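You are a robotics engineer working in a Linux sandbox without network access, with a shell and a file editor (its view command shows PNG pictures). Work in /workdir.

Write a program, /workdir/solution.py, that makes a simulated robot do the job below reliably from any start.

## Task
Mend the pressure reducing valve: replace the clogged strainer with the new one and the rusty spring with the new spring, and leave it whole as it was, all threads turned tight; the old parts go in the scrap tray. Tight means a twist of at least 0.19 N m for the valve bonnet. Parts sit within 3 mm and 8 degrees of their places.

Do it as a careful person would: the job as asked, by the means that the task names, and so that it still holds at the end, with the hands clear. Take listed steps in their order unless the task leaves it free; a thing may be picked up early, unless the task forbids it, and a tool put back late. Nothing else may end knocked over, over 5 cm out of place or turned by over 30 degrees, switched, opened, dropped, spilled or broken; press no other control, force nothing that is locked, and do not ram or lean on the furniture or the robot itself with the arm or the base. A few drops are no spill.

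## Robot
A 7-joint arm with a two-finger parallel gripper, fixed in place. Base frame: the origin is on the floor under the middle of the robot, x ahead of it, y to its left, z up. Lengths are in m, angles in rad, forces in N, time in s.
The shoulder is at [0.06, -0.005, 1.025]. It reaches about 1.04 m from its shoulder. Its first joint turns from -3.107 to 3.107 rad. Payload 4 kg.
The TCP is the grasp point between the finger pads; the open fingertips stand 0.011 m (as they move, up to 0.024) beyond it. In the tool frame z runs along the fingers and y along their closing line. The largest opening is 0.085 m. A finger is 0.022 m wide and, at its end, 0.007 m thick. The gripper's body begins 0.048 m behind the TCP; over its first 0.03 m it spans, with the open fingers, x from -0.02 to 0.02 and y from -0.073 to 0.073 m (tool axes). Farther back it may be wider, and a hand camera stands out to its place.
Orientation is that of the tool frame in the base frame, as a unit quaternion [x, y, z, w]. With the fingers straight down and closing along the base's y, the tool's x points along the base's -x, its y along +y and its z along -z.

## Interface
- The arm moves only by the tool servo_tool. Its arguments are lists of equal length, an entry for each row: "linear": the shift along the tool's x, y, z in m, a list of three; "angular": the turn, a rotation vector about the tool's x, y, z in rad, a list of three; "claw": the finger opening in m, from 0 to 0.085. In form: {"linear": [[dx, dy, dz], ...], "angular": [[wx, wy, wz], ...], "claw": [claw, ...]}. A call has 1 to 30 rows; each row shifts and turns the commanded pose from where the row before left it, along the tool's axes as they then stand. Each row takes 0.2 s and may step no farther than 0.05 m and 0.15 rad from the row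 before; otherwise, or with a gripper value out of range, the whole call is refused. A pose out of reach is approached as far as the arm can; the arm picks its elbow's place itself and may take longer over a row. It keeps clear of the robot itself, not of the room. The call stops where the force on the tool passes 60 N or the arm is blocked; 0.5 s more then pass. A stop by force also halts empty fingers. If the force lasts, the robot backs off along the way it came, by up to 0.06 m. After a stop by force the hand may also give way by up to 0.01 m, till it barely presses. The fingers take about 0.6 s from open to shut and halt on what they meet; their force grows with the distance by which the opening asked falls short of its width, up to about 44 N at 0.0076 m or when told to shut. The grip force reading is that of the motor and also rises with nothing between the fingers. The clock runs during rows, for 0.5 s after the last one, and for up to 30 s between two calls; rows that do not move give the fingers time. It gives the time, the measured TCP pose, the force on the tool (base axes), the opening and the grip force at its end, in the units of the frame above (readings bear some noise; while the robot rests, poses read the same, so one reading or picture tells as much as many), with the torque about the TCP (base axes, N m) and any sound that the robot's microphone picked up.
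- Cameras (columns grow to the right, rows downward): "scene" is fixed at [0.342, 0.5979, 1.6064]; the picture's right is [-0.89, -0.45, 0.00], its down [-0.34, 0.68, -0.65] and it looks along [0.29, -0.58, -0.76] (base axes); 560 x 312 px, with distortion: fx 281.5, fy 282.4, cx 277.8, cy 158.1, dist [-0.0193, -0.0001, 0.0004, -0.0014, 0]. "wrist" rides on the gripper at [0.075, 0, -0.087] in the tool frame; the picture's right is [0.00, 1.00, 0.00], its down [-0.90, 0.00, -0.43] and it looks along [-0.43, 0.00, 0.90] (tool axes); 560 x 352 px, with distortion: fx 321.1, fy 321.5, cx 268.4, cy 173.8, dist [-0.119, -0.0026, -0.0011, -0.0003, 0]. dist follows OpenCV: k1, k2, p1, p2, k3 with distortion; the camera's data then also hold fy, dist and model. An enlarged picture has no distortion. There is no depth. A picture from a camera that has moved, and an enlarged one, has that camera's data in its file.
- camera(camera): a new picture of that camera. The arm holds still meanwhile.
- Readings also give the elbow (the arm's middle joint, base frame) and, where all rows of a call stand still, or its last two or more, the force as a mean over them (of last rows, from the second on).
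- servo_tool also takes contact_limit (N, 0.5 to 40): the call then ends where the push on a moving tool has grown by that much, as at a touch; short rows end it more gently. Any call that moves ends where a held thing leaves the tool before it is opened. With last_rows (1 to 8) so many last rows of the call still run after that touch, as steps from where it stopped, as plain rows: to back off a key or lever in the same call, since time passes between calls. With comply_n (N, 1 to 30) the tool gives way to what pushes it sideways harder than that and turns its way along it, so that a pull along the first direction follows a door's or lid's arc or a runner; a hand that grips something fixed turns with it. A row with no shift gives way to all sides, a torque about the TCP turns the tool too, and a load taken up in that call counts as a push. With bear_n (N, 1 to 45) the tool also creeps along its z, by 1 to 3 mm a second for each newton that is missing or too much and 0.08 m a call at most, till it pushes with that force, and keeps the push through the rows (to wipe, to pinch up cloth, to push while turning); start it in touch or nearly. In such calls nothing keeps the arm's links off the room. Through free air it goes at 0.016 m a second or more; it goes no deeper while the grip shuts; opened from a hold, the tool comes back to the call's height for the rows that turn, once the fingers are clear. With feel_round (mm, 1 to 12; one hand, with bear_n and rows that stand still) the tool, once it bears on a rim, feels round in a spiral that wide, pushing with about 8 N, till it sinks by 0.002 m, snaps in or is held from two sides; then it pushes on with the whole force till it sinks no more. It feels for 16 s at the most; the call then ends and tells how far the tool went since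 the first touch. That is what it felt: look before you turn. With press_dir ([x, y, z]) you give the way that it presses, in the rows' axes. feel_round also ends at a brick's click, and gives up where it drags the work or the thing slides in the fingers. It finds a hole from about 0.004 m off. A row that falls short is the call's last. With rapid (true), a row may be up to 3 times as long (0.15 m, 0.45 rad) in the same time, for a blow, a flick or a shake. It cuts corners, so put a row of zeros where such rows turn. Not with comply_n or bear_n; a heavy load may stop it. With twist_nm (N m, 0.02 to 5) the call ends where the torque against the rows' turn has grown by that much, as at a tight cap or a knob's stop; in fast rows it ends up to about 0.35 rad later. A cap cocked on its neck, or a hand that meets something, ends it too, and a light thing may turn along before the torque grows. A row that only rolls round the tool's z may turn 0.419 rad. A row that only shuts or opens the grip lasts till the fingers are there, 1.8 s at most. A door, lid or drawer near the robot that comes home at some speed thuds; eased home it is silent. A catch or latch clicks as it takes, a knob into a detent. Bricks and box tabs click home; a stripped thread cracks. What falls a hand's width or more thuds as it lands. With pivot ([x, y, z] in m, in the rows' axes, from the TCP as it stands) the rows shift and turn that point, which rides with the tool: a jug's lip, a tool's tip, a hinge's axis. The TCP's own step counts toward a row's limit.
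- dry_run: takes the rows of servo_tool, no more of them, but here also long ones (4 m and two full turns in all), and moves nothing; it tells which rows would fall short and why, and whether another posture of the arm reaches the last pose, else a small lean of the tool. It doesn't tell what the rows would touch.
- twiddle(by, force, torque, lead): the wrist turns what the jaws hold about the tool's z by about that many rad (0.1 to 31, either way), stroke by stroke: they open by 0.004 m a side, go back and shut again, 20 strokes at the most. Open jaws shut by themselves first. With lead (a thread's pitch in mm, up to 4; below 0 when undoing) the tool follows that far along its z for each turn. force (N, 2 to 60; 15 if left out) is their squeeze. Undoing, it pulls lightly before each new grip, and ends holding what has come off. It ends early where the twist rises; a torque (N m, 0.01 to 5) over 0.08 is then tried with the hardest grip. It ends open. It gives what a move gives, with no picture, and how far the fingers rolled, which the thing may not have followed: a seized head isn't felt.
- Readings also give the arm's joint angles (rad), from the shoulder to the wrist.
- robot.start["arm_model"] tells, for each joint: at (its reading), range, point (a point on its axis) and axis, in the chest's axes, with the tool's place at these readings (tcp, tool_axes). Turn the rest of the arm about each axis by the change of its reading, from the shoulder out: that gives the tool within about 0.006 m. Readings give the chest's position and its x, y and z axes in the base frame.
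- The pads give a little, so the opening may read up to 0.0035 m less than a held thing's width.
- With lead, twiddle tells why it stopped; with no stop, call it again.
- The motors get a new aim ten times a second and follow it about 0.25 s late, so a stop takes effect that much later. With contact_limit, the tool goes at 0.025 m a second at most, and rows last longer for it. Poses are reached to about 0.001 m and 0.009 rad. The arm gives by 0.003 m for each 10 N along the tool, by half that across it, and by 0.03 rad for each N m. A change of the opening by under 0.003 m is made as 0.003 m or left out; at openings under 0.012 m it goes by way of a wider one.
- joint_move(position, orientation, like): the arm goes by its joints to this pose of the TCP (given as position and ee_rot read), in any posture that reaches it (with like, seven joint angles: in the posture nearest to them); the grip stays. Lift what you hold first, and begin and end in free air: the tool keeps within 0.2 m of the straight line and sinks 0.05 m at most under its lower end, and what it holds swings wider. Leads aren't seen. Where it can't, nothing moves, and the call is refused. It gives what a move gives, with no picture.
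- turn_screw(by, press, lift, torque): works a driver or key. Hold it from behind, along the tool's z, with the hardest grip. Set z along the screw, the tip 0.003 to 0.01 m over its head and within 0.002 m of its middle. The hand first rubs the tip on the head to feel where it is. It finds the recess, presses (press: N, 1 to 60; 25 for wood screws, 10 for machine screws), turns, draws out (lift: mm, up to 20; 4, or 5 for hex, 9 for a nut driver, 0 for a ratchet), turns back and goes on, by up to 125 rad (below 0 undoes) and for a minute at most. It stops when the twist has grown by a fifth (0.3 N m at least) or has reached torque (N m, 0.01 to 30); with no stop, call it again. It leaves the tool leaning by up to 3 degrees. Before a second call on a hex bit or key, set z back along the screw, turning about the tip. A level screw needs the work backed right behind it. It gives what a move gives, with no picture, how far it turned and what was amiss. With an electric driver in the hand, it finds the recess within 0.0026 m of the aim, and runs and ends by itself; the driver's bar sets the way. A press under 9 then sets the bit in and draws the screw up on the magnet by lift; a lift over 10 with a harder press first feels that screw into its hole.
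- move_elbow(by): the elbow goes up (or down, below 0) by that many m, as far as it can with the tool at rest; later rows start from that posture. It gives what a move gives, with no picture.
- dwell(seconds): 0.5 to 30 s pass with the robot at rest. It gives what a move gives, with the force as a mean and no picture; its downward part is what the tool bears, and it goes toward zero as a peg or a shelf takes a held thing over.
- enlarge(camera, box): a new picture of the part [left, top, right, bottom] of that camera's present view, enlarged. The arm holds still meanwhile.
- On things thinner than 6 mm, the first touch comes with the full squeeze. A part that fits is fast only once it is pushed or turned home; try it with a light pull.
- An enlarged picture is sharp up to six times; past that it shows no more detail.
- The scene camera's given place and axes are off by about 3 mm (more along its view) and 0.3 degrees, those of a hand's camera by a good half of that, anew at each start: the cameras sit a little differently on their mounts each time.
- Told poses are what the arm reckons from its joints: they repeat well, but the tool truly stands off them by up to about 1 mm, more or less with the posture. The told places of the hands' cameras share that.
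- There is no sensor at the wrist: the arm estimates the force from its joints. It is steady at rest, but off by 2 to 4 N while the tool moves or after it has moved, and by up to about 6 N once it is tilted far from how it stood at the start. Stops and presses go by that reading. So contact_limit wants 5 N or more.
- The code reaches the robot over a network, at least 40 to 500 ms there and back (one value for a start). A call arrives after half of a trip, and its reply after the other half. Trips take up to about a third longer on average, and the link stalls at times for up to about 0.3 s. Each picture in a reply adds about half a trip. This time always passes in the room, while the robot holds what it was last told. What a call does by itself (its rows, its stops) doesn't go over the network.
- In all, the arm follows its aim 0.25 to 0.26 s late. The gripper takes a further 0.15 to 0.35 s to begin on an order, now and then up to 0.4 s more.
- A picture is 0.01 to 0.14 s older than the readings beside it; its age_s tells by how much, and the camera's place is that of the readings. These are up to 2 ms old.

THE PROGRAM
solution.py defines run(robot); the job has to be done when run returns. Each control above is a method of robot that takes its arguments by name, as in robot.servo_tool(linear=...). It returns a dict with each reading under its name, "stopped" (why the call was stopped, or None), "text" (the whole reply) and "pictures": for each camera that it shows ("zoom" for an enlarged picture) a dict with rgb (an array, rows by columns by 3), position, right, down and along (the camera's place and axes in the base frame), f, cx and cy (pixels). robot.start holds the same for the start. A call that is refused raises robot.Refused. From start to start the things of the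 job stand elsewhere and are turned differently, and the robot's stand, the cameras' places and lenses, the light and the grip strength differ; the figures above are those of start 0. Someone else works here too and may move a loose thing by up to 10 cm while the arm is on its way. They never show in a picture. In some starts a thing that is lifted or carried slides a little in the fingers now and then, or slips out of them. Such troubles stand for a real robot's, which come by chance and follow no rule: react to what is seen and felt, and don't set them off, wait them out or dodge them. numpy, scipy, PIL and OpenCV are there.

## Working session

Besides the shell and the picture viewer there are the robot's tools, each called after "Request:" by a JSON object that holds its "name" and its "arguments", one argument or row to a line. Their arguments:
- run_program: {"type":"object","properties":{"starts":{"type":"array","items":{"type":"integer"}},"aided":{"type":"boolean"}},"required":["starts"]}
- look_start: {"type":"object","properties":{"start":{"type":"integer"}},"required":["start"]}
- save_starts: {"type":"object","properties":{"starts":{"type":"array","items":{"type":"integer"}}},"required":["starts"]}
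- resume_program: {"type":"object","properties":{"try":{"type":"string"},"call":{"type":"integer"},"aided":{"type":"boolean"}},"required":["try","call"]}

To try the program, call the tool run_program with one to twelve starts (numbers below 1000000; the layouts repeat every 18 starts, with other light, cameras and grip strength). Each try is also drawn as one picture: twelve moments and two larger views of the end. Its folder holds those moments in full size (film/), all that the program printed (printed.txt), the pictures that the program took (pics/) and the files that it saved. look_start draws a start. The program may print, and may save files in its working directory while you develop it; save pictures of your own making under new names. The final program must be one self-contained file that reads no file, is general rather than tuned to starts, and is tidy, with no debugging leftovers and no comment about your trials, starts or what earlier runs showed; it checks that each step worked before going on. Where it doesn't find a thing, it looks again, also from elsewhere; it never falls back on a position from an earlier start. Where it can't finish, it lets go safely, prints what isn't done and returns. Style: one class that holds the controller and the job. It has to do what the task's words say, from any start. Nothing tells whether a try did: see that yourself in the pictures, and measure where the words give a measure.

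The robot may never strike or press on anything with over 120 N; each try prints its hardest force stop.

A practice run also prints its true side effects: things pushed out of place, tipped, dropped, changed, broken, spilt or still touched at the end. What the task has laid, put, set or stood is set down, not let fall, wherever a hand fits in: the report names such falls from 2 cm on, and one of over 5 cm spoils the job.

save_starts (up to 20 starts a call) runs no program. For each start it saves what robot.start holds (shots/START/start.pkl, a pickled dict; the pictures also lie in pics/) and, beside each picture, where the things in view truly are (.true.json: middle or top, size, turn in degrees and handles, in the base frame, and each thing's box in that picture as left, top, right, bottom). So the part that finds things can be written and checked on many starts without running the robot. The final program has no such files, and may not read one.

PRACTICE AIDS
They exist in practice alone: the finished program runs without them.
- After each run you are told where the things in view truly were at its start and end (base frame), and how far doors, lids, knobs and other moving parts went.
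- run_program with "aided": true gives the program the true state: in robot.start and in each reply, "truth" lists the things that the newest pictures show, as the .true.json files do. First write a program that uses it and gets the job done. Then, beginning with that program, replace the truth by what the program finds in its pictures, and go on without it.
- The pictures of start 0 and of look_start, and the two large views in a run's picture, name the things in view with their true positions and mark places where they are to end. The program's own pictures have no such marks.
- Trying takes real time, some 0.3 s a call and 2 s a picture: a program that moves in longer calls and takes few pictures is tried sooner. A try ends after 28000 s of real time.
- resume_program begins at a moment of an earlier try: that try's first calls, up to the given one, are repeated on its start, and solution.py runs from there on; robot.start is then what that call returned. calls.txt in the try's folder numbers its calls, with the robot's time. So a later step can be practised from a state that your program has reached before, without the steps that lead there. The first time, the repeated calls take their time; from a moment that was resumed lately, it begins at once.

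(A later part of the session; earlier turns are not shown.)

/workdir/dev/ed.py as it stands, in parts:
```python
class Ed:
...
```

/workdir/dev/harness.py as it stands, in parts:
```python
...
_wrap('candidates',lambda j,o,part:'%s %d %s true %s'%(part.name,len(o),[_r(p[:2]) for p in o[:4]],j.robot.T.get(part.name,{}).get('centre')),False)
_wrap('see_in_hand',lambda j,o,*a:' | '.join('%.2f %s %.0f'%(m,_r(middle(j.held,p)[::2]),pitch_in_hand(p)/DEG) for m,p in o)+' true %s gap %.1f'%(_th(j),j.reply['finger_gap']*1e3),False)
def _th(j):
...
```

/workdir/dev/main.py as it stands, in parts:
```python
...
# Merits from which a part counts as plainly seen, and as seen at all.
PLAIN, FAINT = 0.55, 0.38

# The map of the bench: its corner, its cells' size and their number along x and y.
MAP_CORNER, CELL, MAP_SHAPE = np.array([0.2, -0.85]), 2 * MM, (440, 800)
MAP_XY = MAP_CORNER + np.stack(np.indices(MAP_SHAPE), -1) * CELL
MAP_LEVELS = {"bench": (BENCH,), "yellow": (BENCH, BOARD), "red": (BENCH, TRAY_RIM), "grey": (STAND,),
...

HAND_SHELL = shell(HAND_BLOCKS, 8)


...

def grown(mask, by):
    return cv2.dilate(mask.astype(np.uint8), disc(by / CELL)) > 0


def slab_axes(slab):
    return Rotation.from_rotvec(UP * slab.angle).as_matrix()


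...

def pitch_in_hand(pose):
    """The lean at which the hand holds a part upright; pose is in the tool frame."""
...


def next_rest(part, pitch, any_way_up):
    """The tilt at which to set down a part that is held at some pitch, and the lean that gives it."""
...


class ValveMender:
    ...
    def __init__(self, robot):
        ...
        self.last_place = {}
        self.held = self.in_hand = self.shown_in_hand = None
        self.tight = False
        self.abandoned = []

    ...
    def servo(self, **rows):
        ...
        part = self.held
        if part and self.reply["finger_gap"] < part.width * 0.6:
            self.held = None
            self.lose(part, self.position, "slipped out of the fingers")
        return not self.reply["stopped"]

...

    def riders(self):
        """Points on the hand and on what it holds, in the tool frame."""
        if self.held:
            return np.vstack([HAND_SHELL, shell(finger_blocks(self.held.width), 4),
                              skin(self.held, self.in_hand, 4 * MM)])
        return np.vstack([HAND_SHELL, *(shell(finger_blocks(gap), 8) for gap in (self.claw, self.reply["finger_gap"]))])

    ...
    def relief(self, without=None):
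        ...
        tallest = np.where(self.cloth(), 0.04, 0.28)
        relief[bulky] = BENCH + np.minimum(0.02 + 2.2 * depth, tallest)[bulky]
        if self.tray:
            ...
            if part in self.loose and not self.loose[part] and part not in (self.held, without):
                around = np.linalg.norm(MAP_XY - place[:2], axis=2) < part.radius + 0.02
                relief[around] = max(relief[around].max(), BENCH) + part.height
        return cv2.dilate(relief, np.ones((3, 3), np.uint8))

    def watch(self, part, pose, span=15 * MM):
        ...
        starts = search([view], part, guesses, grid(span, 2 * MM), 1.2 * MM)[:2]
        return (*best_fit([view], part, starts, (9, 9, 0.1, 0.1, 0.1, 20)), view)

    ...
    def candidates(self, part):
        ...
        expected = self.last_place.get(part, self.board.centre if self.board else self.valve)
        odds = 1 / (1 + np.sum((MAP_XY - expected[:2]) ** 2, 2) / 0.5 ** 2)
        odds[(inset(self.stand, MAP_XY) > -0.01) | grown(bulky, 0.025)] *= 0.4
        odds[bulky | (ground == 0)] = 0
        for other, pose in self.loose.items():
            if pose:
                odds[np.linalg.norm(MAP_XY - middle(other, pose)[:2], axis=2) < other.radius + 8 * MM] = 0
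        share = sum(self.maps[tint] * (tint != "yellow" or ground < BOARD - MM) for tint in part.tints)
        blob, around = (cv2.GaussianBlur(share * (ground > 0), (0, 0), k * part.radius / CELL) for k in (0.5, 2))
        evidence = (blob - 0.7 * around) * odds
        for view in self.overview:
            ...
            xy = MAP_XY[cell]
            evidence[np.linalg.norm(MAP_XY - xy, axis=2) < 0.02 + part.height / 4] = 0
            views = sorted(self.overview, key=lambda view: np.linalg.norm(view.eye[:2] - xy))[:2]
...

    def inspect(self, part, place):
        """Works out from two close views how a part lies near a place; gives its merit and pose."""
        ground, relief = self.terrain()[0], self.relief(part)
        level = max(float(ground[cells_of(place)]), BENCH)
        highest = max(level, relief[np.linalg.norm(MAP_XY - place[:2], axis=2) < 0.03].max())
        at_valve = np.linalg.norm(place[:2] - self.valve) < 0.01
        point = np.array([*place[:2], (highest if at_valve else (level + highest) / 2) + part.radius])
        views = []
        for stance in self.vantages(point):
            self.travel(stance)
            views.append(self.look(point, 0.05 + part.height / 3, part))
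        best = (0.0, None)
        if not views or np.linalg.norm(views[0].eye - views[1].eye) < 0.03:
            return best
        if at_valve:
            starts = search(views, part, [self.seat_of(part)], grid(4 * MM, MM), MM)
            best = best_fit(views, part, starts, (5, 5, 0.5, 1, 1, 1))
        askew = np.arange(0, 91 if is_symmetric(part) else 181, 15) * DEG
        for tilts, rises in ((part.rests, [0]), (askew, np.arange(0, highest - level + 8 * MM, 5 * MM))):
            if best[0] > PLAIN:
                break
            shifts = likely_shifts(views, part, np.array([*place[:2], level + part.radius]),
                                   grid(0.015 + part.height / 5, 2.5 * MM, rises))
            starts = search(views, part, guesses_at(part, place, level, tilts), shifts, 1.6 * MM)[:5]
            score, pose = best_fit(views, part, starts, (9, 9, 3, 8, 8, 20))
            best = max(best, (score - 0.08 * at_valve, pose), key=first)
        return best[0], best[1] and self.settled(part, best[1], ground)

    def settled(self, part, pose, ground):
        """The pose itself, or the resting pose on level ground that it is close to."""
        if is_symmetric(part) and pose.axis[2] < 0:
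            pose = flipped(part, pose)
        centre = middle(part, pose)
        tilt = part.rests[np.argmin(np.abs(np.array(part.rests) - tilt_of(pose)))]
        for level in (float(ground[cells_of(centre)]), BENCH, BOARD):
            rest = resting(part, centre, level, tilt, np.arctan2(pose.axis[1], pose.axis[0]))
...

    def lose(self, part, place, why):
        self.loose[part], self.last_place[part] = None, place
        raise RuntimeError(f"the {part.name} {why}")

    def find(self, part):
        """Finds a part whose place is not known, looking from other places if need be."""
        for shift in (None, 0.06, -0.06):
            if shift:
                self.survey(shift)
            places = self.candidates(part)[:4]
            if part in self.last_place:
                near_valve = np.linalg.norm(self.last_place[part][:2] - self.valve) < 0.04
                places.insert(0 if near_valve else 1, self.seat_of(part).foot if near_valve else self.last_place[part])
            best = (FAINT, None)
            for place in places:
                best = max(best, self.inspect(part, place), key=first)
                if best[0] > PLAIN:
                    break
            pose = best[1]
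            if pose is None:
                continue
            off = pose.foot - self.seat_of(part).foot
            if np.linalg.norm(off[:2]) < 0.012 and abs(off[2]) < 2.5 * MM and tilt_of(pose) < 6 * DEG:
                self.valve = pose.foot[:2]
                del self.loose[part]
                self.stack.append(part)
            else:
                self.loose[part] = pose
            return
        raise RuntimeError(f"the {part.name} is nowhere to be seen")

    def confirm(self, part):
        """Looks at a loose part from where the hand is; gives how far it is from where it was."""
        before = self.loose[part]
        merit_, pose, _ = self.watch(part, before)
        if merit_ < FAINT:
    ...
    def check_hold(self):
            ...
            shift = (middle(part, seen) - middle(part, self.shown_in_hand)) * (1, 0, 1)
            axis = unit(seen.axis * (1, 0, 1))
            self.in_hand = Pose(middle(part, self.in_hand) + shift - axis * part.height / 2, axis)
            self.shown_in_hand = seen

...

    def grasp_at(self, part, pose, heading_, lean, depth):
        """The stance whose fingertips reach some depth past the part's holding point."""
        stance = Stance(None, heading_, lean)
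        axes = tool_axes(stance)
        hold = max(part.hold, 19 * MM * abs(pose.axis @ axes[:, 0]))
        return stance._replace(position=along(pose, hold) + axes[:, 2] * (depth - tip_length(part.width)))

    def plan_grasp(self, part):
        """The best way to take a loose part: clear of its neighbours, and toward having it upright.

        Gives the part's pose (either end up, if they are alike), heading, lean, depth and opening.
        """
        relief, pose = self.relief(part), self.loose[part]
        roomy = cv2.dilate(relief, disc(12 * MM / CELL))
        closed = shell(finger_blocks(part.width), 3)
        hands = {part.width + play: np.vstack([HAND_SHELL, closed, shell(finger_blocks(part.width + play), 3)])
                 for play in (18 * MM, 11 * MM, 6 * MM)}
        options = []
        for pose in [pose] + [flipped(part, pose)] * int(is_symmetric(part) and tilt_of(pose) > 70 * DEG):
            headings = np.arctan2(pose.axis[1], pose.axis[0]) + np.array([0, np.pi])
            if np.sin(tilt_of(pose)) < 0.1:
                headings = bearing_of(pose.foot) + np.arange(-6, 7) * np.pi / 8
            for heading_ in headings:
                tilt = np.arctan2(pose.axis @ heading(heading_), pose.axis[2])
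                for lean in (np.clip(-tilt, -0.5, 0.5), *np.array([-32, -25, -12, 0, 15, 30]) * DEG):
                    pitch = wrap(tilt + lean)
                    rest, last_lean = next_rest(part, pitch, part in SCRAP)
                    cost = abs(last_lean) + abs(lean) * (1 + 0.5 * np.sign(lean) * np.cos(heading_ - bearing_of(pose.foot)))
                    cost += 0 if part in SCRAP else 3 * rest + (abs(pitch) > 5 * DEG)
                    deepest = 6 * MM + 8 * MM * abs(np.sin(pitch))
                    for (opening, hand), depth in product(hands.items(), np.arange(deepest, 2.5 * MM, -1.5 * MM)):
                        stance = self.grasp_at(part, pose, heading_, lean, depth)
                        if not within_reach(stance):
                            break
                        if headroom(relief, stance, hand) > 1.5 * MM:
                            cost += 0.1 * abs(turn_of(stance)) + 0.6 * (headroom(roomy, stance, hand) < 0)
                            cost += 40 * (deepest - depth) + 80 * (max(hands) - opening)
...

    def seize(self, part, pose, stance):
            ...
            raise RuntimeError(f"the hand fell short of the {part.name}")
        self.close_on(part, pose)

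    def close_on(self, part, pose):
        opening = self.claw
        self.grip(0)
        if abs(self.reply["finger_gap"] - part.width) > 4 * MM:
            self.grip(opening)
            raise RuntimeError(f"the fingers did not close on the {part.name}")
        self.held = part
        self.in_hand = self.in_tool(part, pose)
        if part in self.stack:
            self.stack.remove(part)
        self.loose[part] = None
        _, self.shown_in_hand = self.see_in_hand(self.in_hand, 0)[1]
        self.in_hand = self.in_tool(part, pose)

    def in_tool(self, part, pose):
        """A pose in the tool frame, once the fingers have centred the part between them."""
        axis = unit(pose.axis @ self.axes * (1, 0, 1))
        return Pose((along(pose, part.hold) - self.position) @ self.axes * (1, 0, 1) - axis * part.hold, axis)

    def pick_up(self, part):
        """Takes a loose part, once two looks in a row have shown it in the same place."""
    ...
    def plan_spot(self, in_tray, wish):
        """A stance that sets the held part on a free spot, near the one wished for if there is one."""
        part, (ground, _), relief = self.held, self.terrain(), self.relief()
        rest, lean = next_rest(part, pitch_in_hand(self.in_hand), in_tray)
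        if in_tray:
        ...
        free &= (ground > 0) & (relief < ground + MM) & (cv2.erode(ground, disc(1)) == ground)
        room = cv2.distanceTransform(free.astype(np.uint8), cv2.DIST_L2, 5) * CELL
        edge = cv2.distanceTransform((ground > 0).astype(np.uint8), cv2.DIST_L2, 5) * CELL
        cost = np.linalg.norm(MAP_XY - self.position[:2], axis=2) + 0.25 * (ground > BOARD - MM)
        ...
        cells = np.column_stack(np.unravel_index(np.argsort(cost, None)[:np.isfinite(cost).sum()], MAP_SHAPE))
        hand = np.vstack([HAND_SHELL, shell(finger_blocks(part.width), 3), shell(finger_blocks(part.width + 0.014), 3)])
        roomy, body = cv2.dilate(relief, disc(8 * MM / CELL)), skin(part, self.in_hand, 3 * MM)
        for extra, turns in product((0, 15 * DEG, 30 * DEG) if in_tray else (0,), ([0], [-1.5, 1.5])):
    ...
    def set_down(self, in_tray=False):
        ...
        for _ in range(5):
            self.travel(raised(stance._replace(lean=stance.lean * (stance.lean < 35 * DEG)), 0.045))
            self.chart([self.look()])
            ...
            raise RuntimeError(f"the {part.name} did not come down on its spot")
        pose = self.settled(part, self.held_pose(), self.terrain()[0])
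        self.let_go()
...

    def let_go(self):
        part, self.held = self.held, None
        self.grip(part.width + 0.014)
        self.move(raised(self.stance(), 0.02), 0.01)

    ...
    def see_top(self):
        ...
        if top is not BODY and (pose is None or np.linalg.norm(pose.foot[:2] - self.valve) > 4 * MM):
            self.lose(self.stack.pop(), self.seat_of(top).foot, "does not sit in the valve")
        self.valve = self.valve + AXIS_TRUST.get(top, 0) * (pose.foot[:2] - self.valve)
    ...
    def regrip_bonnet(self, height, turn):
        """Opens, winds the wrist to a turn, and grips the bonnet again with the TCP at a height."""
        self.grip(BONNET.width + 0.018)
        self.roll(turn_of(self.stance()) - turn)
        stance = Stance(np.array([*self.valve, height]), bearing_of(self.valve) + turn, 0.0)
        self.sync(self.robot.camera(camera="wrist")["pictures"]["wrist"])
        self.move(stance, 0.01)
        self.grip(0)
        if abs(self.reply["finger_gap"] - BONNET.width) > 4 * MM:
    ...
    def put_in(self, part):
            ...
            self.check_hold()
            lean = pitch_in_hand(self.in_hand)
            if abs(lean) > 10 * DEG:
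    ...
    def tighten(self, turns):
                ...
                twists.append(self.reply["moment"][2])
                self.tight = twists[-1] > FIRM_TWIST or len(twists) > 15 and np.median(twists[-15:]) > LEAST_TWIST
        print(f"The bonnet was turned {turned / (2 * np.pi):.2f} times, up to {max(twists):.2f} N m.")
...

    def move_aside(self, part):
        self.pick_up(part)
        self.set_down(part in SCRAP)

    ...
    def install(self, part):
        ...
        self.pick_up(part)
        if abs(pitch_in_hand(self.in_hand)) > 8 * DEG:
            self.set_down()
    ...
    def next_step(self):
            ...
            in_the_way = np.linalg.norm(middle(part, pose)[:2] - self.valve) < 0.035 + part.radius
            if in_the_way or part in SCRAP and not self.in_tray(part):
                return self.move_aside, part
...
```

```bash
cd /workdir/dev; python - <<'EOF'
from ed import Ed
e=Ed()
# ---- grasp geometry
e.func('pitch_in_hand','''def by_ends(axis):
    """Whether the fingers have a part by its ends; here and below, axis is in the tool frame."""
    return abs(axis[1]) > 0.7


def squared(axis):
    """The axis that a part takes when the fingers close on it."""
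    return unit(axis * ((0, 1, 0) if by_ends(axis) else (1, 0, 1)))


def purchase(part, axis):
    """How far up a part the fingers take it, and how wide it is there."""
    if by_ends(axis):
        return part.height / 2, part.height
    return max(part.hold, 19 * MM * abs(axis[0])), part.width


def pitch_of(axis):
    """The lean at which the hand holds a part upright."""
    return np.pi / 2 if by_ends(axis) else np.arctan2(axis[0], -axis[2])
''')
e.func('next_rest','''def next_rest(part, axis, any_way_up):
    """The tilt at which to set down a held part, and the lean that gives it."""
    if by_ends(axis):
        return np.pi / 2, 0.0
    pitch = pitch_of(axis)
    choices = [(rest, wrap(pitch - sign * rest)) for rest in part.rests for sign in (1, -1)]
    choices = [(rest, lean) for rest, lean in choices if -21 * DEG < lean < 68 * DEG]
    if any_way_up:
        choices.sort(key=lambda choice: abs(choice[1]))
    lean = np.clip(pitch, -20 * DEG, 65 * DEG)
    return choices[0] if choices else (abs(pitch - lean), lean)
''')
e.rep('''HAND_SHELL = shell(HAND_BLOCKS, 8)
''','''@cache
def hand_shell(*gaps):
    """Points over the hand in the tool frame, with the fingers at some openings."""
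    return np.vstack([shell(HAND_BLOCKS, 8), *(shell(finger_blocks(gap), 3) for gap in gaps)])
''')
e.func('riders','''    def riders(self):
        """Points on the hand and on what it holds, in the tool frame."""
        if self.held:
            return np.vstack([hand_shell(self.width), skin(self.held, self.in_hand, 4 * MM)])
        return hand_shell(round(self.claw, 3), round(self.reply["finger_gap"], 2))
''')
e.rep('''        if part and self.reply["finger_gap"] < part.width * 0.6:
            self.held = None
''','''        if part and self.reply["finger_gap"] < self.width * 0.6:
            self.held = None
            self.fallen.add(part)
''')
e.rep('''        self.held = self.in_hand = self.shown_in_hand = None
''','''        self.fallen = set()
        self.held = self.width = self.in_hand = self.shown_in_hand = None
''')
e.rep("            axis = unit(seen.axis * (1, 0, 1))\n","            axis = squared(seen.axis)\n")
e.func('grasp_at','''    def grasp_at(self, part, pose, heading_, lean, depth):
        """The stance whose fingertips reach some depth past the part's holding point."""
        stance = Stance(None, heading_, lean)
        axes = tool_axes(stance)
        hold, width = purchase(part, pose.axis @ axes)
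        return stance._replace(position=along(pose, hold) + axes[:, 2] * (depth - tip_length(width)))

    def approaches(self, part):
        """Ways to come at a loose part: its pose (either end up, if they are alike), heading and lean."""
        pose = self.loose[part]
        lying = abs(tilt_of(pose) - np.pi / 2) < 20 * DEG
        for pose in [pose] + [flipped(part, pose)] * int(lying and is_symmetric(part)):
            turns = (0, 2, 1, 3) if lying and part.height < 0.06 else (0, 2)
            headings = np.arctan2(pose.axis[1], pose.axis[0]) + np.array(turns) * np.pi / 2
            if np.sin(tilt_of(pose)) < 0.1:
                headings = bearing_of(pose.foot) + np.arange(-6, 7) * np.pi / 8
            for heading_ in headings:
                tilt = np.arctan2(pose.axis @ heading(heading_), pose.axis[2])
                for lean in (np.clip(-tilt, -0.5, 0.5), *np.array([-32, -25, -12, 0, 15, 30, 42]) * DEG):
                    yield pose, heading_, lean
''')
e.func('plan_grasp','''    def plan_grasp(self, part):
        """The best way to take a loose part: clear of its neighbours, and toward having it upright.

        Gives the part's pose, the hand's heading and lean, the fingers' depth and their opening.
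        """
        relief = self.relief(part)
        roomy = cv2.dilate(relief, disc(12 * MM / CELL))
        options = []
        for pose, heading_, lean in self.approaches(part):
            axis = pose.axis @ tool_axes(Stance(None, heading_, lean))
            pitch, (_, width) = pitch_of(axis), purchase(part, axis)
            rest, last_lean = next_rest(part, axis, part in SCRAP)
            cost = abs(lean) * (1 + 0.5 * np.sign(lean) * np.cos(heading_ - bearing_of(pose.foot)))
            cost += abs(last_lean) + by_ends(axis) + (part not in SCRAP) * (3 * rest + (abs(pitch) > 5 * DEG))
            deepest = 6 * MM + 8 * MM * abs(np.sin(pitch))
            for play, depth in product((18 * MM, 11 * MM, 6 * MM), np.arange(deepest, 2.5 * MM, -1.5 * MM)):
                stance, hand = self.grasp_at(part, pose, heading_, lean, depth), hand_shell(width, width + play)
                if not within_reach(stance):
                    break
                if headroom(relief, stance, hand) > 1.5 * MM:
                    cost += 0.1 * abs(turn_of(stance)) + 0.6 * (headroom(roomy, stance, hand) < 0)
                    options.append((cost + 40 * (deepest - depth) - 80 * play, pose, heading_, lean, depth,
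                                    width + play))
                    break
        for _, *plan in sorted(options, key=first)[:12]:
            if abs(plan[2]) < 5 * DEG or self.can_travel(self.grasp_at(part, *plan[:4])):
                return plan
        self.lose(part, middle(part, self.loose[part]), "lies where the fingers cannot get at it")
''')
e.func('close_on','''    def close_on(self, part, pose):
        """Grips a part, and looks how it sits in the fingers."""
        opening, (_, self.width) = self.claw, purchase(part, pose.axis @ self.axes)
        self.grip(0)
        if abs(self.reply["finger_gap"] - self.width) > 4 * MM:
            self.grip(opening)
            self.move(raised(self.stance(), 0.03))
            self.lose(part, middle(part, pose), "did not come between the fingers")
        if part in self.stack:
            self.stack.remove(part)
        self.held, self.in_hand, self.loose[part] = part, self.in_tool(part, pose), None
        (expected, _), (merit_, seen), _ = self.see_in_hand(self.in_hand, 6 * MM)
        self.in_hand, self.shown_in_hand = self.in_tool(part, pose), seen
        if merit_ > max(FAINT, expected + 0.05) and np.linalg.norm(seen.foot - self.in_hand.foot) > 3 * MM:
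            self.in_hand = self.in_hand._replace(foot=self.in_hand.foot + (seen.foot - self.in_hand.foot) * (1, 0, 1))
''')
e.func('in_tool','''    def in_tool(self, part, pose):
        """A pose in the tool frame, once the fingers have centred the part between them."""
        axis = squared(pose.axis @ self.axes)
        hold, _ = purchase(part, axis)
        return Pose((along(pose, hold) - self.position) @ self.axes * (1, 0, 1) - axis * hold, axis)
''')
e.rep("next_rest(part, pitch_in_hand(self.in_hand), in_tray)","next_rest(part, self.in_hand.axis, in_tray)")
e.rep("        hand = np.vstack([HAND_SHELL, shell(finger_blocks(part.width), 3), shell(finger_blocks(part.width + 0.014), 3)])\n","        hand = hand_shell(self.width, self.width + 0.014)\n")
e.rep("part, (ground, _), relief = self.held","part, (ground, bulky), relief = self.held")
e.rep("edge = cv2.distanceTransform((ground > 0).astype(np.uint8), cv2.DIST_L2, 5) * CELL","edge = distance_within((ground > 0) & (self.cloth() | ~bulky))")
e.rep("room = cv2.distanceTransform(free.astype(np.uint8), cv2.DIST_L2, 5) * CELL","room = distance_within(free)")
e.rep('''def slab_axes''','''def distance_within(mask):
    return cv2.distanceTransform(mask.astype(np.uint8), cv2.DIST_L2, 5) * CELL


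def slab_axes''')
e.rep('''        part, self.held = self.held, None
        self.grip(part.width + 0.014)
''','''        self.held = None
        self.grip(self.width + 0.014)
''')
e.rep("lean = pitch_in_hand(self.in_hand)","lean = pitch_of(self.in_hand.axis)")
e.rep("if abs(pitch_in_hand(self.in_hand)) > 8 * DEG:","if abs(pitch_of(self.in_hand.axis)) > 8 * DEG:")
e.rep("pose = self.settled(part, self.held_pose(), self.terrain()[0])","pose = self.settled(part, self.held_pose(), 12 * MM)")
e.rep("stance.lean < 35 * DEG)), 0.045))","stance.lean < 35 * DEG)), 0.035))")
e.func('settled','''    def settled(self, part, pose, leeway):
        """The pose itself, or the resting pose on the ground that it is within some leeway of."""
        if is_symmetric(part) and pose.axis[2] < 0:
            pose = flipped(part, pose)
        centre = middle(part, pose)
        tilt = part.rests[np.argmin(np.abs(np.array(part.rests) - tilt_of(pose)))]
        for level in self.levels_near(centre, 6 * MM):
            rest = resting(part, centre, level, tilt, np.arctan2(pose.axis[1], pose.axis[0]))
            if abs(middle(part, rest)[2] - centre[2]) < leeway and abs(tilt - tilt_of(pose)) < 7 * DEG:
                return rest
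        return pose

    def levels_near(self, place, radius):
        """The heights of the level surfaces round a place, the lowest first."""
        return np.unique(np.maximum(self.terrain()[0][around(place, radius)], BENCH)).tolist()
''')
e.rep('''def grown(mask''','''def around(place, radius):
    return np.linalg.norm(MAP_XY - place[:2], axis=2) < radius


def grown(mask''')
e.rep('''                around = np.linalg.norm(MAP_XY - place[:2], axis=2) < part.radius + 0.02
                relief[around] = max(relief[around].max(), BENCH) + part.height
''','''                patch = around(place, part.radius + 0.02)
                relief[patch] = max(relief[patch].max(), BENCH) + part.height
''')
e.rep("np.minimum(0.02 + 2.2 * depth, tallest)","np.minimum(0.01 + 1.4 * depth, tallest)")
e.rep("odds[np.linalg.norm(MAP_XY - middle(other, pose)[:2], axis=2) < other.radius + 8 * MM] = 0","odds[around(middle(other, pose), other.radius + 8 * MM)] = 0")
e.rep("evidence[np.linalg.norm(MAP_XY - xy, axis=2) < 0.02 + part.height / 4] = 0","evidence[around(xy, 0.02 + part.height / 4)] = 0")
e.rep('''        blob, around = (cv2.GaussianBlur(share * (ground > 0), (0, 0), k * part.radius / CELL) for k in (0.5, 2))
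        evidence = (blob - 0.7 * around) * odds''','''        blob, halo = (cv2.GaussianBlur(share * (ground > 0), (0, 0), k * part.radius / CELL) for k in (0.5, 2))
        evidence = (blob - 0.7 * halo) * odds''')
e.rep("** 2, 2) / 0.5 ** 2)","** 2, 2) / 0.35 ** 2)")
e.rep("odds[bulky | (ground == 0)] = 0","odds[(distance_within(bulky) > 0.035) | (ground == 0)] = 0")
e.func('inspect','''    def inspect(self, part, place):
        """Works out from two close views how a part lies near a place; gives its merit and pose.

        It is tried in its seat, then at rest on level ground, then askew; the plainer ways count more.
        """
        levels = self.levels_near(place, 0.025)
        highest = max(levels[-1], self.relief(part)[around(place, 0.03)].max())
        at_valve = np.linalg.norm(place[:2] - self.valve) < 0.01
        point = np.array([*place[:2], (highest if at_valve else (levels[0] + highest) / 2) + part.radius])
        views = []
        for stance in self.vantages(point):
            self.travel(stance)
            views.append(self.look(point, 0.05 + part.height / 3, part))
        if not views or np.linalg.norm(views[0].eye - views[1].eye) < 0.03:
            return 0.0, None

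        def fit(level, tilts, rises, slack):
            shifts = likely_shifts(views, part, np.array([*place[:2], level + part.radius]),
                                   grid(0.015 + part.height / 5, 2.5 * MM, rises))
            starts = search(views, part, guesses_at(part, place, level, tilts), shifts, 1.6 * MM)
            return best_fit(views, part, starts[:5], slack)

        if at_valve:
            starts = search(views, part, [self.seat_of(part)], grid(4 * MM, MM), MM)
            fits = [best_fit(views, part, starts, ON_THE_LEVEL)]
        else:
            fits = [fit(level, part.rests, [0], ON_THE_LEVEL) for level in levels]
        best = max(fits, key=first)
        if best[0] < PLAIN:
            score, pose = fit(levels[0], np.arange(0, 91 if is_symmetric(part) else 181, 15) * DEG,
                              np.arange(0, highest - levels[0] + 8 * MM, 5 * MM), (9, 9, 3, 8, 8, 20))
            buried = max(0, levels[0] - skin(part, pose, 3 * MM)[:, 2].min())
            best = max(best, (score - 0.06 - 20 * buried, pose), key=first)
        return best[0], self.settled(part, best[1], 3 * MM)
''')
e.rep("(9, 9, 0.1, 0.1, 0.1, 20)","ON_THE_LEVEL")
e.rep('''PLAIN, FAINT = 0.55, 0.38
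''','''PLAIN, FAINT = 0.55, 0.38

# The slack of a fit that keeps a part's height and tilt.
ON_THE_LEVEL = (9, 9, 0.1, 0.1, 0.1, 20)
''')
e.func('lose','''    def lose(self, part, place, why):
        """Notes that a part's place is no longer known, and breaks off the step."""
        if part in self.stack:
            self.stack.remove(part)
        self.loose[part], self.last_place[part] = None, place
        raise RuntimeError(f"the {part.name} {why}")
''')
e.rep("self.lose(self.stack.pop(), self.seat_of(top).foot","self.lose(top, self.seat_of(top).foot")
e.func('find','''    def find(self, part):
        """Finds a part whose place is not known, looking from other places if need be."""
        tried = []
        for shift in (None, 0.06, -0.06):
            if shift:
                self.survey(shift)
            places = self.candidates(part)
            last = self.last_place.get(part)
            if last is not None and np.linalg.norm(last[:2] - self.valve) < 0.04:
                places.insert(0, self.seat_of(part).foot)
            elif last is not None:
                places.insert(1, last)
            best = (FAINT, None)
            for place in [p for p in places if all(np.linalg.norm((p - q)[:2]) > 0.02 for q in tried)][:5]:
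                tried.append(place)
                best = max(best, self.inspect(part, place), key=first)
                if best[0] > PLAIN:
                    break
            if best[1]:
                return self.enter(part, best[1])
        raise RuntimeError(f"the {part.name} is nowhere to be seen")

    def enter(self, part, pose):
        """Notes a part that has been found, as seated in the valve or as loose."""
        off = pose.foot - self.seat_of(part).foot
        if np.linalg.norm(off[:2]) < 4 * MM and abs(off[2]) < 2.5 * MM and tilt_of(pose) < 6 * DEG:
            del self.loose[part]
            self.stack.append(part)
        else:
            self.loose[part] = pose
''')
e.rep("len(twists) > 15 and np.median(twists[-15:]) > LEAST_TWIST","len(twists) > 21 and np.median(twists[-21:]) > LEAST_TWIST")
e.rep('''        self.grip(BONNET.width + 0.018)
        self.check_stack()

    def retighten''','''        self.grip(BONNET.width + 0.018)
        self.check_stack()
        if not self.tight:
            raise RuntimeError("the bonnet does not get tight")

    def retighten''')
e.rep('''    def move_aside(self, part):
        self.pick_up(part)''','''    def move_aside(self, part):
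        self.fallen.discard(part)
        self.pick_up(part)''')
e.rep("if in_the_way or part in SCRAP and not self.in_tray(part):","if in_the_way or part in SCRAP and (part in self.fallen or not self.in_tray(part)):")
e.save()
EOF
sed -i 's/pitch_in_hand(p)/pitch_of(p.axis)/' harness.py
python - <<'EOF'
import sys;sys.path.insert(0,'/workdir/dev')
from ed import Ed
Ed().save()
EOF
grep -n "HAND_SHELL\|pitch_in_hand\|part.width" main.py; python -m pyflakes main.py 2>&1 | head
```

```text
608:    return max(part.hold, 19 * MM * abs(axis[0])), part.width
1294:        self.claw = part.width + 0.018
1356:            fingers_down = self.position[2] - tip_length(part.width) < BODY.seat + BODY.height + 2.5 * MM
1393:        self.claw = part.width + 0.018
python3.13: No module named pyflakes
```

Request:
{"name": "run_program", "arguments": {
  "starts": [1,15,17,5,6,8],
  "aided": true
}}

```text
start 1: the program ran to its end; ended at 151 s after 63 calls; force stops 0; side effects: none; picture: runs/028_start1/film.png
truly, at the start (base frame, m): new strainer middle [0.406, 0.041, 0.774], turned -30.0 degrees; new spring middle [0.447, 0.125, 0.752], turned -3.0 degrees; valve bonnet middle [0.515, -0.21, 0.853], turned -90.0 degrees; scrap top [0.517, 0.223, 0.744], turned -95.0 degrees; spares board middle [0.52, 0.018, 0.748], turned -86.0 degrees
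truly, at the end (base frame, m): new strainer middle [0.406, 0.041, 0.774], turned -30.0 degrees; new spring middle [0.447, 0.125, 0.752], turned -3.0 degrees; valve bonnet middle [0.513, -0.21, 0.861], turned -8.0 degrees; scrap top [0.517, 0.223, 0.744], turned -95.0 degrees; reducing valve stand middle [0.513, -0.21, 0.775], turned -88.0 degrees; spares board middle [0.52, 0.018, 0.748], turned -86.0 degrees; reducing valve leaflet middle [0.819, 0.083, 0.873], turned -84.0 degrees
151 s: the valve bonnet slipped out of the fingers
n
    action(part)
    ~~~~~~^^^^^^
  File "solution.py", line 1460, in <lambda>
    step = (lambda _: self.recover(), None) if shaken else self.next_step()
                      ~~~~~~~~~~~~^^
  File "solution.py", line 1593, in _rc
    if _ND[0]<4: _ND[0]+=1;_dump(j,j.robot.n)
                           ~~~~~^^^^^^^^^^^^^
  File "solution.py", line 1590, in _dump
    import gzip;_pk.dump(d,gzip.open('state_%s.pkl.gz'%tag,'wb'))
                ~~~~~~~~^^^^^^^^^^^^^^^^^^^^^^^^^^^^^^^^^^^^^^^^^
_pickle.PicklingError: Can't pickle <class '<run_path>.Part'>: import of module '<run_path>' failed

start 15: the program ran to its end; ended at 633 s after 399 calls; force stops 0; side effects: none; picture: runs/028_start15/film.png
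truly, at the start (base frame, m): new strainer middle [0.458, 0.153, 0.774], turned 150.0 degrees; new spring middle [0.482, 0.028, 0.752], turned 4.0 degrees; valve bonnet middle [0.515, -0.11, 0.853], turned -90.0 degrees; scrap top [0.474, 0.367, 0.744], turned -95.0 degrees; reducing valve stand middle [0.515, -0.11, 0.775], turned -90.0 degrees
truly, at the end (base frame, m): valve bonnet middle [0.515, -0.11, 0.853], turned -157.0 degrees; clogged strainer middle [0.468, 0.342, 0.761], turned -37.0 degrees; rusty spring middle [0.516, 0.342, 0.764], turned -36.0 degrees; scrap top [0.474, 0.367, 0.744], turned -95.0 degrees; reducing valve stand middle [0.515, -0.11, 0.775], turned -90.0 degrees; spares board middle [0.502, 0.137, 0.748], turned -93.0 degrees; reducing valve leaflet middle [0.809, 0.017, 0.873], turned -75.0 degrees
475 s: the valve bonnet does not go onto its seat
The bonnet was turned 4.00 times, up to 0.56 N m.
The valve is mended.

start 17: the program ran to its end; ended at 551 s after 339 calls; force stops 0; side effects: none; picture: runs/028_start17/film.png
truly, at the start (base frame, m): new strainer middle [0.605, 0.07, 0.774], turned -179.0 degrees; new spring middle [0.669, 0.07, 0.777], turned -111.0 degrees; valve bonnet middle [0.715, -0.21, 0.853], turned -90.0 degrees; scrap top [0.683, 0.27, 0.744], turned -84.0 degrees; scrap tray middle [0.683, 0.27, 0.755], turned -84.0 degrees; spares board middle [0.72, 0.038, 0.748], turned -95.0 degrees
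truly, at the end (base frame, m): valve bonnet middle [0.715, -0.21, 0.853], turned -156.0 degrees; clogged strainer middle [0.715, 0.25, 0.761], turned -51.0 degrees; rusty spring middle [0.664, 0.25, 0.764], turned -49.0 degrees; scrap top [0.683, 0.27, 0.744], turned -84.0 degrees
342 s: the new spring does not go onto its seat
The bonnet was turned 4.03 times, up to 0.60 N m.
The valve is mended.

start 5: the program ran to its end; ended at 455 s after 279 calls; force stops 0; side effects: none; picture: runs/028_start5/film.png
truly, at the start (base frame, m): new strainer middle [0.567, 0.134, 0.774], turned -82.0 degrees; new spring middle [0.505, 0.039, 0.777], turned 93.0 degrees; valve bonnet middle [0.615, -0.16, 0.853], turned -90.0 degrees; scrap top [0.621, 0.323, 0.744], turned -86.0 degrees
truly, at the end (base frame, m): valve bonnet middle [0.615, -0.16, 0.853], turned -156.0 degrees; clogged strainer middle [0.635, 0.291, 0.761], turned -47.0 degrees; rusty spring middle [0.579, 0.302, 0.764], turned -43.0 degrees; scrap top [0.621, 0.323, 0.744], turned -86.0 degrees; spares board middle [0.621, 0.08, 0.748], turned -96.0 degrees; reducing valve stand middle [0.615, -0.16, 0.775], turned -90.0 degrees
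The bonnet was turned 3.99 times, up to 0.74 N m.
The valve is mended.

start 6: the program ran to its end; ended at 459 s after 282 calls; force stops 0; side effects: none; picture: runs/028_start6/film.png
truly, at the start (base frame, m): new strainer middle [0.567, 0.191, 0.774], turned 75.0 degrees; new spring middle [0.573, 0.101, 0.777], turned 107.0 degrees; valve bonnet middle [0.665, -0.11, 0.853], turned -90.0 degrees; scrap top [0.704, 0.321, 0.744], turned -87.0 degrees
truly, at the end (base frame, m): valve bonnet middle [0.665, -0.11, 0.853], turned -156.0 degrees; clogged strainer middle [0.676, 0.351, 0.761], turned 36.0 degrees; rusty spring middle [0.664, 0.302, 0.764], turned -53.0 degrees; scrap top [0.704, 0.321, 0.744], turned -87.0 degrees; reducing valve stand middle [0.665, -0.11, 0.775], turned -90.0 degrees
The bonnet was turned 4.01 times, up to 0.74 N m.
The valve is mended.

start 8: the program ran to its end; ended at 468 s after 296 calls; force stops 0; side effects: none; picture: runs/028_start8/film.png
truly, at the start (base frame, m): new strainer middle [0.59, 0.108, 0.774], turned 41.0 degrees; new spring middle [0.631, -0.027, 0.777], turned 132.0 degrees; valve bonnet middle [0.665, -0.21, 0.853], turned -90.0 degrees; scrap top [0.64, 0.274, 0.744], turned -86.0 degrees
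truly, at the end (base frame, m): valve bonnet middle [0.665, -0.21, 0.853], turned -158.0 degrees; clogged strainer middle [0.668, 0.254, 0.761], turned -48.0 degrees; rusty spring middle [0.616, 0.25, 0.764], turned -46.0 degrees; scrap top [0.64, 0.274, 0.744], turned -86.0 degrees; spares board middle [0.675, 0.025, 0.748], turned -90.0 degrees
The bonnet was turned 4.01 times, up to 0.74 N m.
The valve is mended.
```

```bash
cd /workdir/runs; awk '/remove valve bonnet/{f=1} f' 028_start1/log.txt | cut -c1-200 | head -9; echo; awk '/install valve bonnet/{f=1} /recover/{f=0} f' 028_start15/log.txt | cut -c1-200 | head -28; echo;  awk '/install new spring/{f=1} /recover/{f=0} f' 028_start17/log.txt | cut -c1-200 | head -26; sed -n '40,64p' 028_start1/calls.txt | cut -c1-150
```

```text
#26 t70 remove valve bonnet
  #28 watch: valve bonnet 0.63 at [516.2, -210.3, 852.5] tilt 0 err [1.2, -0.3, -0.5] truetilt 0
  #62 see_in_hand: 0.49 [-0.2, 26.7] 0 | 0.58 [1.2, 22.9] 0 | 0.60 [0.7, 23.8] -1 true ([0.1, 26.3], 1) gap 43.5
    #63 servo_tool stop: row 6: the held thing left the too F [0.2, 1.4, 0.4] M [-0.25, 0.05, 0.0] z 0.9647 ('foot est 887.3', [0.806, 0.915]) 
!! 151 s: the valve bonnet slipped out of the fingers
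Traceback (most recent call last):
  File "solution.py", line 1559, in run
    try: r.job=ValveMender(r);r.job.run()
                              ~~~~~~~~~^^

#271 t414 install valve bonnet
  #271 plan_grasp: turn 0 lean 0 depth 6.0 open 61
  #274 watch: valve bonnet 0.76 at [649.0, -178.1, 794.5] tilt 0 err [1.0, -0.1, 0.5] truetilt 0
  #276 watch: valve bonnet 0.67 at [649.2, -178.4, 794.5] tilt 0 err [1.2, -0.4, 0.5] truetilt 0
  #279 see_in_hand: 0.47 [0.8, 25.9] -0 | 0.49 [1.4, 23.6] -0 | 0.49 [1.5, 23.4] -0 true ([-0.6, 25.4], 0) gap 43.7
  #282 watch: spring plate 0.90 at [517.2, -111.8, 877.5] tilt 0 err [1.2, -0.8, 0.5] truetilt 0
  #284 see_in_hand: 0.47 [1.4, 23.6] -0 | 0.47 [1.4, 23.6] -0 | 0.46 [1.5, 23.7] -1 true ([-1.0, 25.8], 0) gap 43.7
  #284 check_hold: at [515.6, -111.0, 956.0] tilt 0 err [1.6, -1.0, -0.0] truetilt 0
    #286 servo_tool stop: row 20: the force on the tool chan F [2.6, 1.8, 0.3] M [-0.13, 0.65, 0.2] z 0.9017 ('foot est 821.3', [0.821, 0.93]) 
  #288 see_in_hand: 0.46 [1.4, 23.6] -0 | 0.46 [1.3, 23.6] -0 | 0.46 [1.4, 24.0] -1 true ([-0.3, 26.1], 0) gap 43.3
  #288 check_hold: at [515.1, -109.9, 954.2] tilt 0 err [1.1, 0.1, 0.2] truetilt 0
    #290 servo_tool stop: row 23: the force on the tool chan F [2.9, 0.6, -1.7] M [0.02, 0.68, 0.24] z 0.8906 ('foot est 810.2', [0.809, 0.92]) 
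  #292 see_in_hand: 0.45 [1.4, 23.6] -0 | 0.46 [1.0, 24.8] -0 | 0.47 [1.2, 24.2] 0 true ([-0.8, 25.8], 1) gap 43.3
  #292 check_hold: at [517.6, -111.0, 953.9] tilt 0 err [1.6, -0.0, -0.1] truetilt 1
    #294 servo_tool stop: row 21: the force on the tool chan F [2.9, 1.4, 0.8] M [-0.23, 0.58, 0.3] z 0.903 ('foot est 822.6', [0.822, 0.932]) 
  #296 see_in_hand: 0.43 [1.4, 23.6] -0 | 0.44 [1.2, 24.2] -0 | 0.46 [1.3, 23.6] 0 true ([-0.2, 26.1], 2) gap 42.5
  #296 check_hold: at [514.0, -110.0, 953.3] tilt 0 err [1.0, 0.0, 0.3] truetilt 2
    #298 servo_tool stop: row 21: the force on the tool chan F [2.5, 3.1, 2.4] M [-0.33, 0.58, 0.36] z 0.903 ('foot est 822.6', [0.822, 0.932]) 
  #300 see_in_hand: 0.43 [1.4, 23.6] -0 | 0.45 [1.4, 24.2] -0 | 0.46 [1.5, 23.8] 0 true ([-0.9, 25.9], 1) gap 42.5
  #300 check_hold: at [516.4, -107.8, 953.1] tilt 0 err [1.4, -0.8, 0.1] truetilt 1
    #302 servo_tool stop: row 20: the force on the tool chan F [4.0, 2.0, 2.8] M [-0.2, 0.72, 0.14] z 0.9028 ('foot est 822.4', [0.822, 0.932]) 
!! 475 s: the valve bonnet does not go onto its seat
#324 t511 install valve bonnet
  #324 plan_grasp: turn 0 lean 0 depth 6.0 open 61
  #327 watch: valve bonnet 0.76 at [647.2, -181.5, 794.5] tilt 0 err [1.2, -0.5, 0.5] truetilt 0
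  #329 watch: valve bonnet 0.65 at [647.2, -181.5, 794.5] tilt 0 err [1.2, -0.5, 0.5] truetilt 0
  #332 see_in_hand: 0.47 [-0.5, 25.3] -0 | 0.49 [0.4, 23.0] -0 | 0.49 [0.4, 22.9] -0 true ([-1.8, 24.7], 0) gap 42.5
  #335 watch: spring plate 0.90 at [515.0, -110.5, 877.5] tilt 0 err [1.0, -0.5, 0.5] truetilt 0

#175 t306 install new spring
  #175 plan_grasp: turn 0 lean -0 depth 6.0 open 44
  #178 watch: new spring 0.76 at [667.9, 70.7, 777.0] tilt 0 err [-1.1, 0.7, -0.0] truetilt 0
  #180 watch: new spring 0.65 at [667.9, 71.1, 777.0] tilt 0 err [-1.1, 1.1, -0.0] truetilt 0
  #183 see_in_hand: 0.72 [-0.6, 22.6] 0 | 0.68 [-5.3, 28.3] 0 | 0.71 [-2.0, 25.0] -2 true ([0.3, 22.7], 0) gap 26.0
  #186 watch: valve cartridge 0.76 at [715.4, -209.4, 822.0] tilt 0 err [-0.6, 0.6, 0.0] truetilt 0
  #188 see_in_hand: 0.70 [-5.3, 28.3] 0 | 0.75 [-1.2, 24.5] 0 | 0.73 [-2.1, 25.8] -3 true ([0.8, 23.2], 0) gap 26.0
  #188 check_hold: at [719.6, -210.4, 885.2] tilt 0 err [2.6, -0.4, 4.2] truetilt 0
    #190 servo_tool stop: row 3: the force on the tool chang F [1.0, 0.4, 1.4] M [-0.15, -0.05, 0.08] z 0.8918 ('foot est 852.9', [0.849, 0.889]) 
  #192 see_in_hand: 0.78 [-1.2, 24.5] 0 | 0.77 [-3.0, 26.4] 0 | 0.78 [-1.2, 22.9] 7 true ([0.7, 22.2], 0) gap 26.0
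  #192 check_hold: at [714.7, -209.5, 878.2] tilt 0 err [2.7, -0.5, 3.2] truetilt 0
    #194 servo_tool stop: row 6: the force on the tool chang F [-0.6, 1.3, 0.9] M [-0.19, 0.0, 0.25] z 0.8777 ('foot est 838.7', [0.835, 0.875]) 
  #196 see_in_hand: 0.77 [-1.2, 24.5] 0 | 0.77 [-1.0, 24.5] 0 | 0.74 [-4.0, 26.3] 7 true ([0.2, 23.1], 0) gap 26.0
  #196 check_hold: at [716.2, -210.5, 879.1] tilt 0 err [3.2, -0.5, 4.1] truetilt 0
    #198 servo_tool stop: row 3: the force on the tool chang F [0.0, 1.0, 1.6] M [0.09, -0.2, 0.11] z 0.8919 ('foot est 852.9', [0.849, 0.889]) 
  #200 see_in_hand: 0.75 [-1.2, 24.5] 0 | 0.74 [-3.8, 27.0] 0 | 0.78 [-1.4, 22.7] 7 true ([0.1, 22.9], 0) gap 26.0
  #200 check_hold: at [713.0, -208.3, 878.9] tilt 0 err [3.0, -1.3, 3.9] truetilt 0
    #202 servo_tool stop: row 5: the force on the tool chang F [0.7, -0.5, 1.7] M [-0.33, -0.16, 0.09] z 0.878 ('foot est 839.0', [0.835, 0.875]) 
  #204 see_in_hand: 0.75 [-1.2, 24.5] 0 | 0.75 [-1.9, 25.2] 0 | 0.76 [-2.3, 23.8] 8 true ([0.2, 22.4], 0) gap 26.0
  #204 check_hold: at [716.0, -207.2, 878.5] tilt 0 err [3.0, -1.2, 3.5] truetilt 0
    #206 servo_tool stop: row 3: the force on the tool chang F [-0.4, 1.1, 0.4] M [-0.07, 0.08, 0.07] z 0.8914 ('foot est 852.4', [0.849, 0.889]) 
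!! 342 s: the new spring does not go onto its seat
#228 t376 install new spring
  #228 plan_grasp: turn 0 lean -0 depth 6.0 open 44
  #231 watch: new spring 0.73 at [632.3, -76.5, 760.0] tilt 0 err [-0.7, 0.5, -0.0] truetilt 0
  #233 watch: new spring 0.71 at [632.6, -76.4, 760.0] tilt 0 err [-0.4, 0.6, -0.0] truetilt 0
40 99.9 s servo_tool
41 104.8 s servo_tool
42 106.4 s servo_tool
43 111.3 s servo_tool
44 111.4 s camera
45 112.3 s servo_tool
46 114.0 s servo_tool
47 118.9 s servo_tool
48 120.6 s servo_tool
49 125.8 s servo_tool
50 125.9 s camera
51 126.7 s servo_tool
52 128.4 s servo_tool
53 133.4 s servo_tool
54 134.8 s servo_tool
55 139.5 s servo_tool
56 139.6 s camera
57 140.5 s servo_tool
58 142.4 s servo_tool
59 146.8 s servo_tool
60 148.0 s servo_tool
61 148.8 s servo_tool
62 148.9 s enlarge
63 150.9 s servo_tool
```

```bash
cd /workdir/dev; ls ../runs/028_start1/film | tail -4; cat > t8.py <<'EOF'
from off import *
V=load_views('../runs/028_start1')
e=V[-1];print(e['n'],{k:(v.get('centre'),v.get('yaw'),v.get('tilt')) for k,v in e['truth'].items() if 'valve' in k or 'plate' in k})
fs=sorted(glob.glob('../runs/028_start1/film/*'))
ims=[cv2.resize(e['pic']['rgb'],(560,352))]+[cv2.resize(np.array(Image.open(f).convert('RGB')),(560,352)) for f in fs[-3:]]
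sheet(ims,2,'/tmp/a.png',1)
EOF
python t8.py
```

```text
08_119s.png
09_126s.png
10_140s.png
11_151s.png
62 {'valve bonnet': ([0.515, -0.211, 0.865], -17.0, 1), 'reducing valve stand': ([0.515, -0.21, 0.775], -90.0, 0), 'reducing valve leaflet': ([0.819, 0.083, 0.873], -84.0, 0)}
```

View /tmp/a.png

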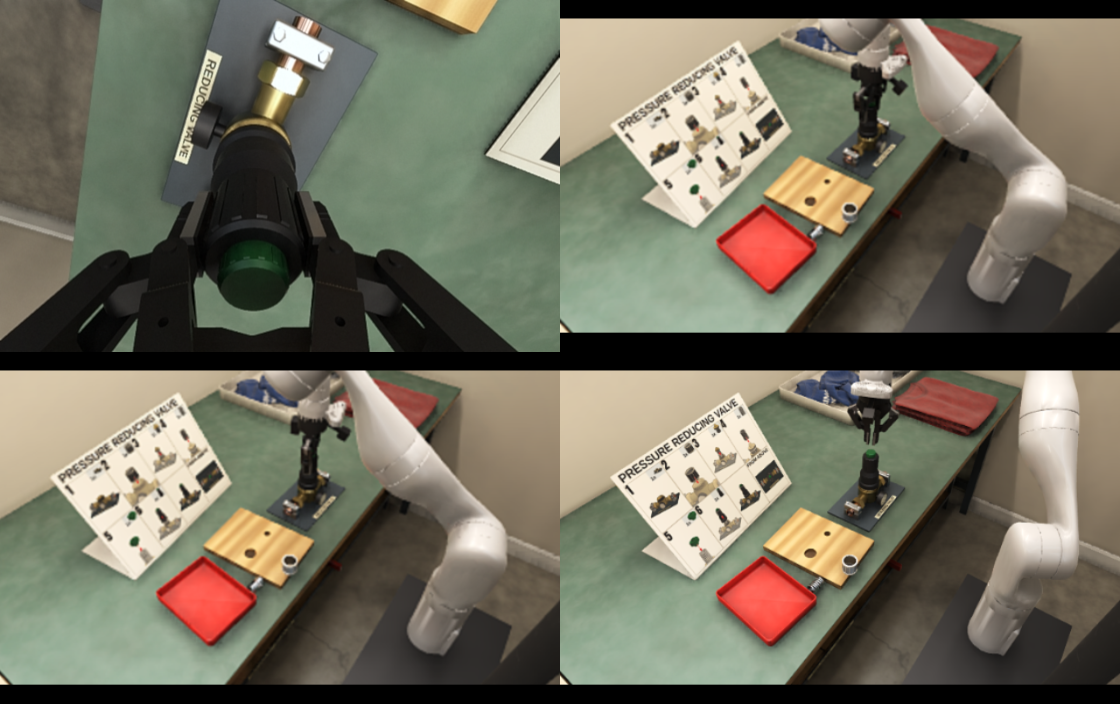

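```bash
cd /workdir/dev; cat > t9.py <<'EOF'
import re,glob,sys,collections,numpy as np
D=collections.defaultdict(list)
for f in sorted(sum([glob.glob('../runs/%s*/log.txt'%a) for a in sys.argv[1:]],[])):
    part=None;new=False
    for l in open(f):
        m=re.match(r'#\d+ t\d+ (install|remove|move_aside) (.*)',l)
        if m: part=m.group(2);new=True
        m=re.search(r'see_in_hand: (\S+) \[(.*?)\] (\S+) \| (\S+) \[(.*?)\] (\S+) \| (\S+) \[(.*?)\] (\S+) true \(\[(.*?)\], (\d+)',l)
        if m and new:
            new=False;g=m.groups();a,b,t=(np.array(eval(g[i])) for i in (1,4,9))
            if abs(float(g[2]))<10: D[part].append((float(g[0]),float(g[3]),*(b-a),*(t-a)))
for p,v in D.items():
    v=np.array(v);print(p,len(v),'merits',np.round(np.median(v[:,:2],0),2),'seen-exp x,z med',np.round(np.median(v[:,2:4],0),1),'range',np.round(v[:,2:4].min(0),1),np.round(v[:,2:4].max(0),1),'true-exp z',np.round([v[:,5].min(),v[:,5].max()],1))
EOF
python t9.py 025 026 027 028
```

```text
valve bonnet 33 merits [0.5  0.55] seen-exp x,z med [ 0.9 -1.6] range [-0.7 -3.8] [ 2.1 -0.2] true-exp z [-1.4  0.7]
spring plate 31 merits [0.68 0.71] seen-exp x,z med [ 0.7 -1.2] range [-1.2 -2.6] [1.4 1.2] true-exp z [-0.8  0.7]
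rusty spring 20 merits [0.72 0.75] seen-exp x,z med [-0.1 -0.1] range [-0.8 -0.9] [0.9 1.2] true-exp z [-0.2  0.3]
valve cartridge 29 merits [0.69 0.71] seen-exp x,z med [ 0.5 -1.4] range [-0.8 -2.8] [1.4 0.4] true-exp z [-0.4  1.7]
clogged strainer 16 merits [0.69 0.72] seen-exp x,z med [-1.5  1.4] range [-3.6  0. ] [-0.7  4.1] true-exp z [-0.2  0.3]
new strainer 17 merits [0.48 0.51] seen-exp x,z med [-0.9  0.6] range [-2.5 -9.3] [3.9 3. ] true-exp z [-9.3  0.1]
new spring 13 merits [0.7  0.71] seen-exp x,z med [-0.9  1.4] range [-4.7 -1.1] [0.5 5.7] true-exp z [-5.6  0.3]
```

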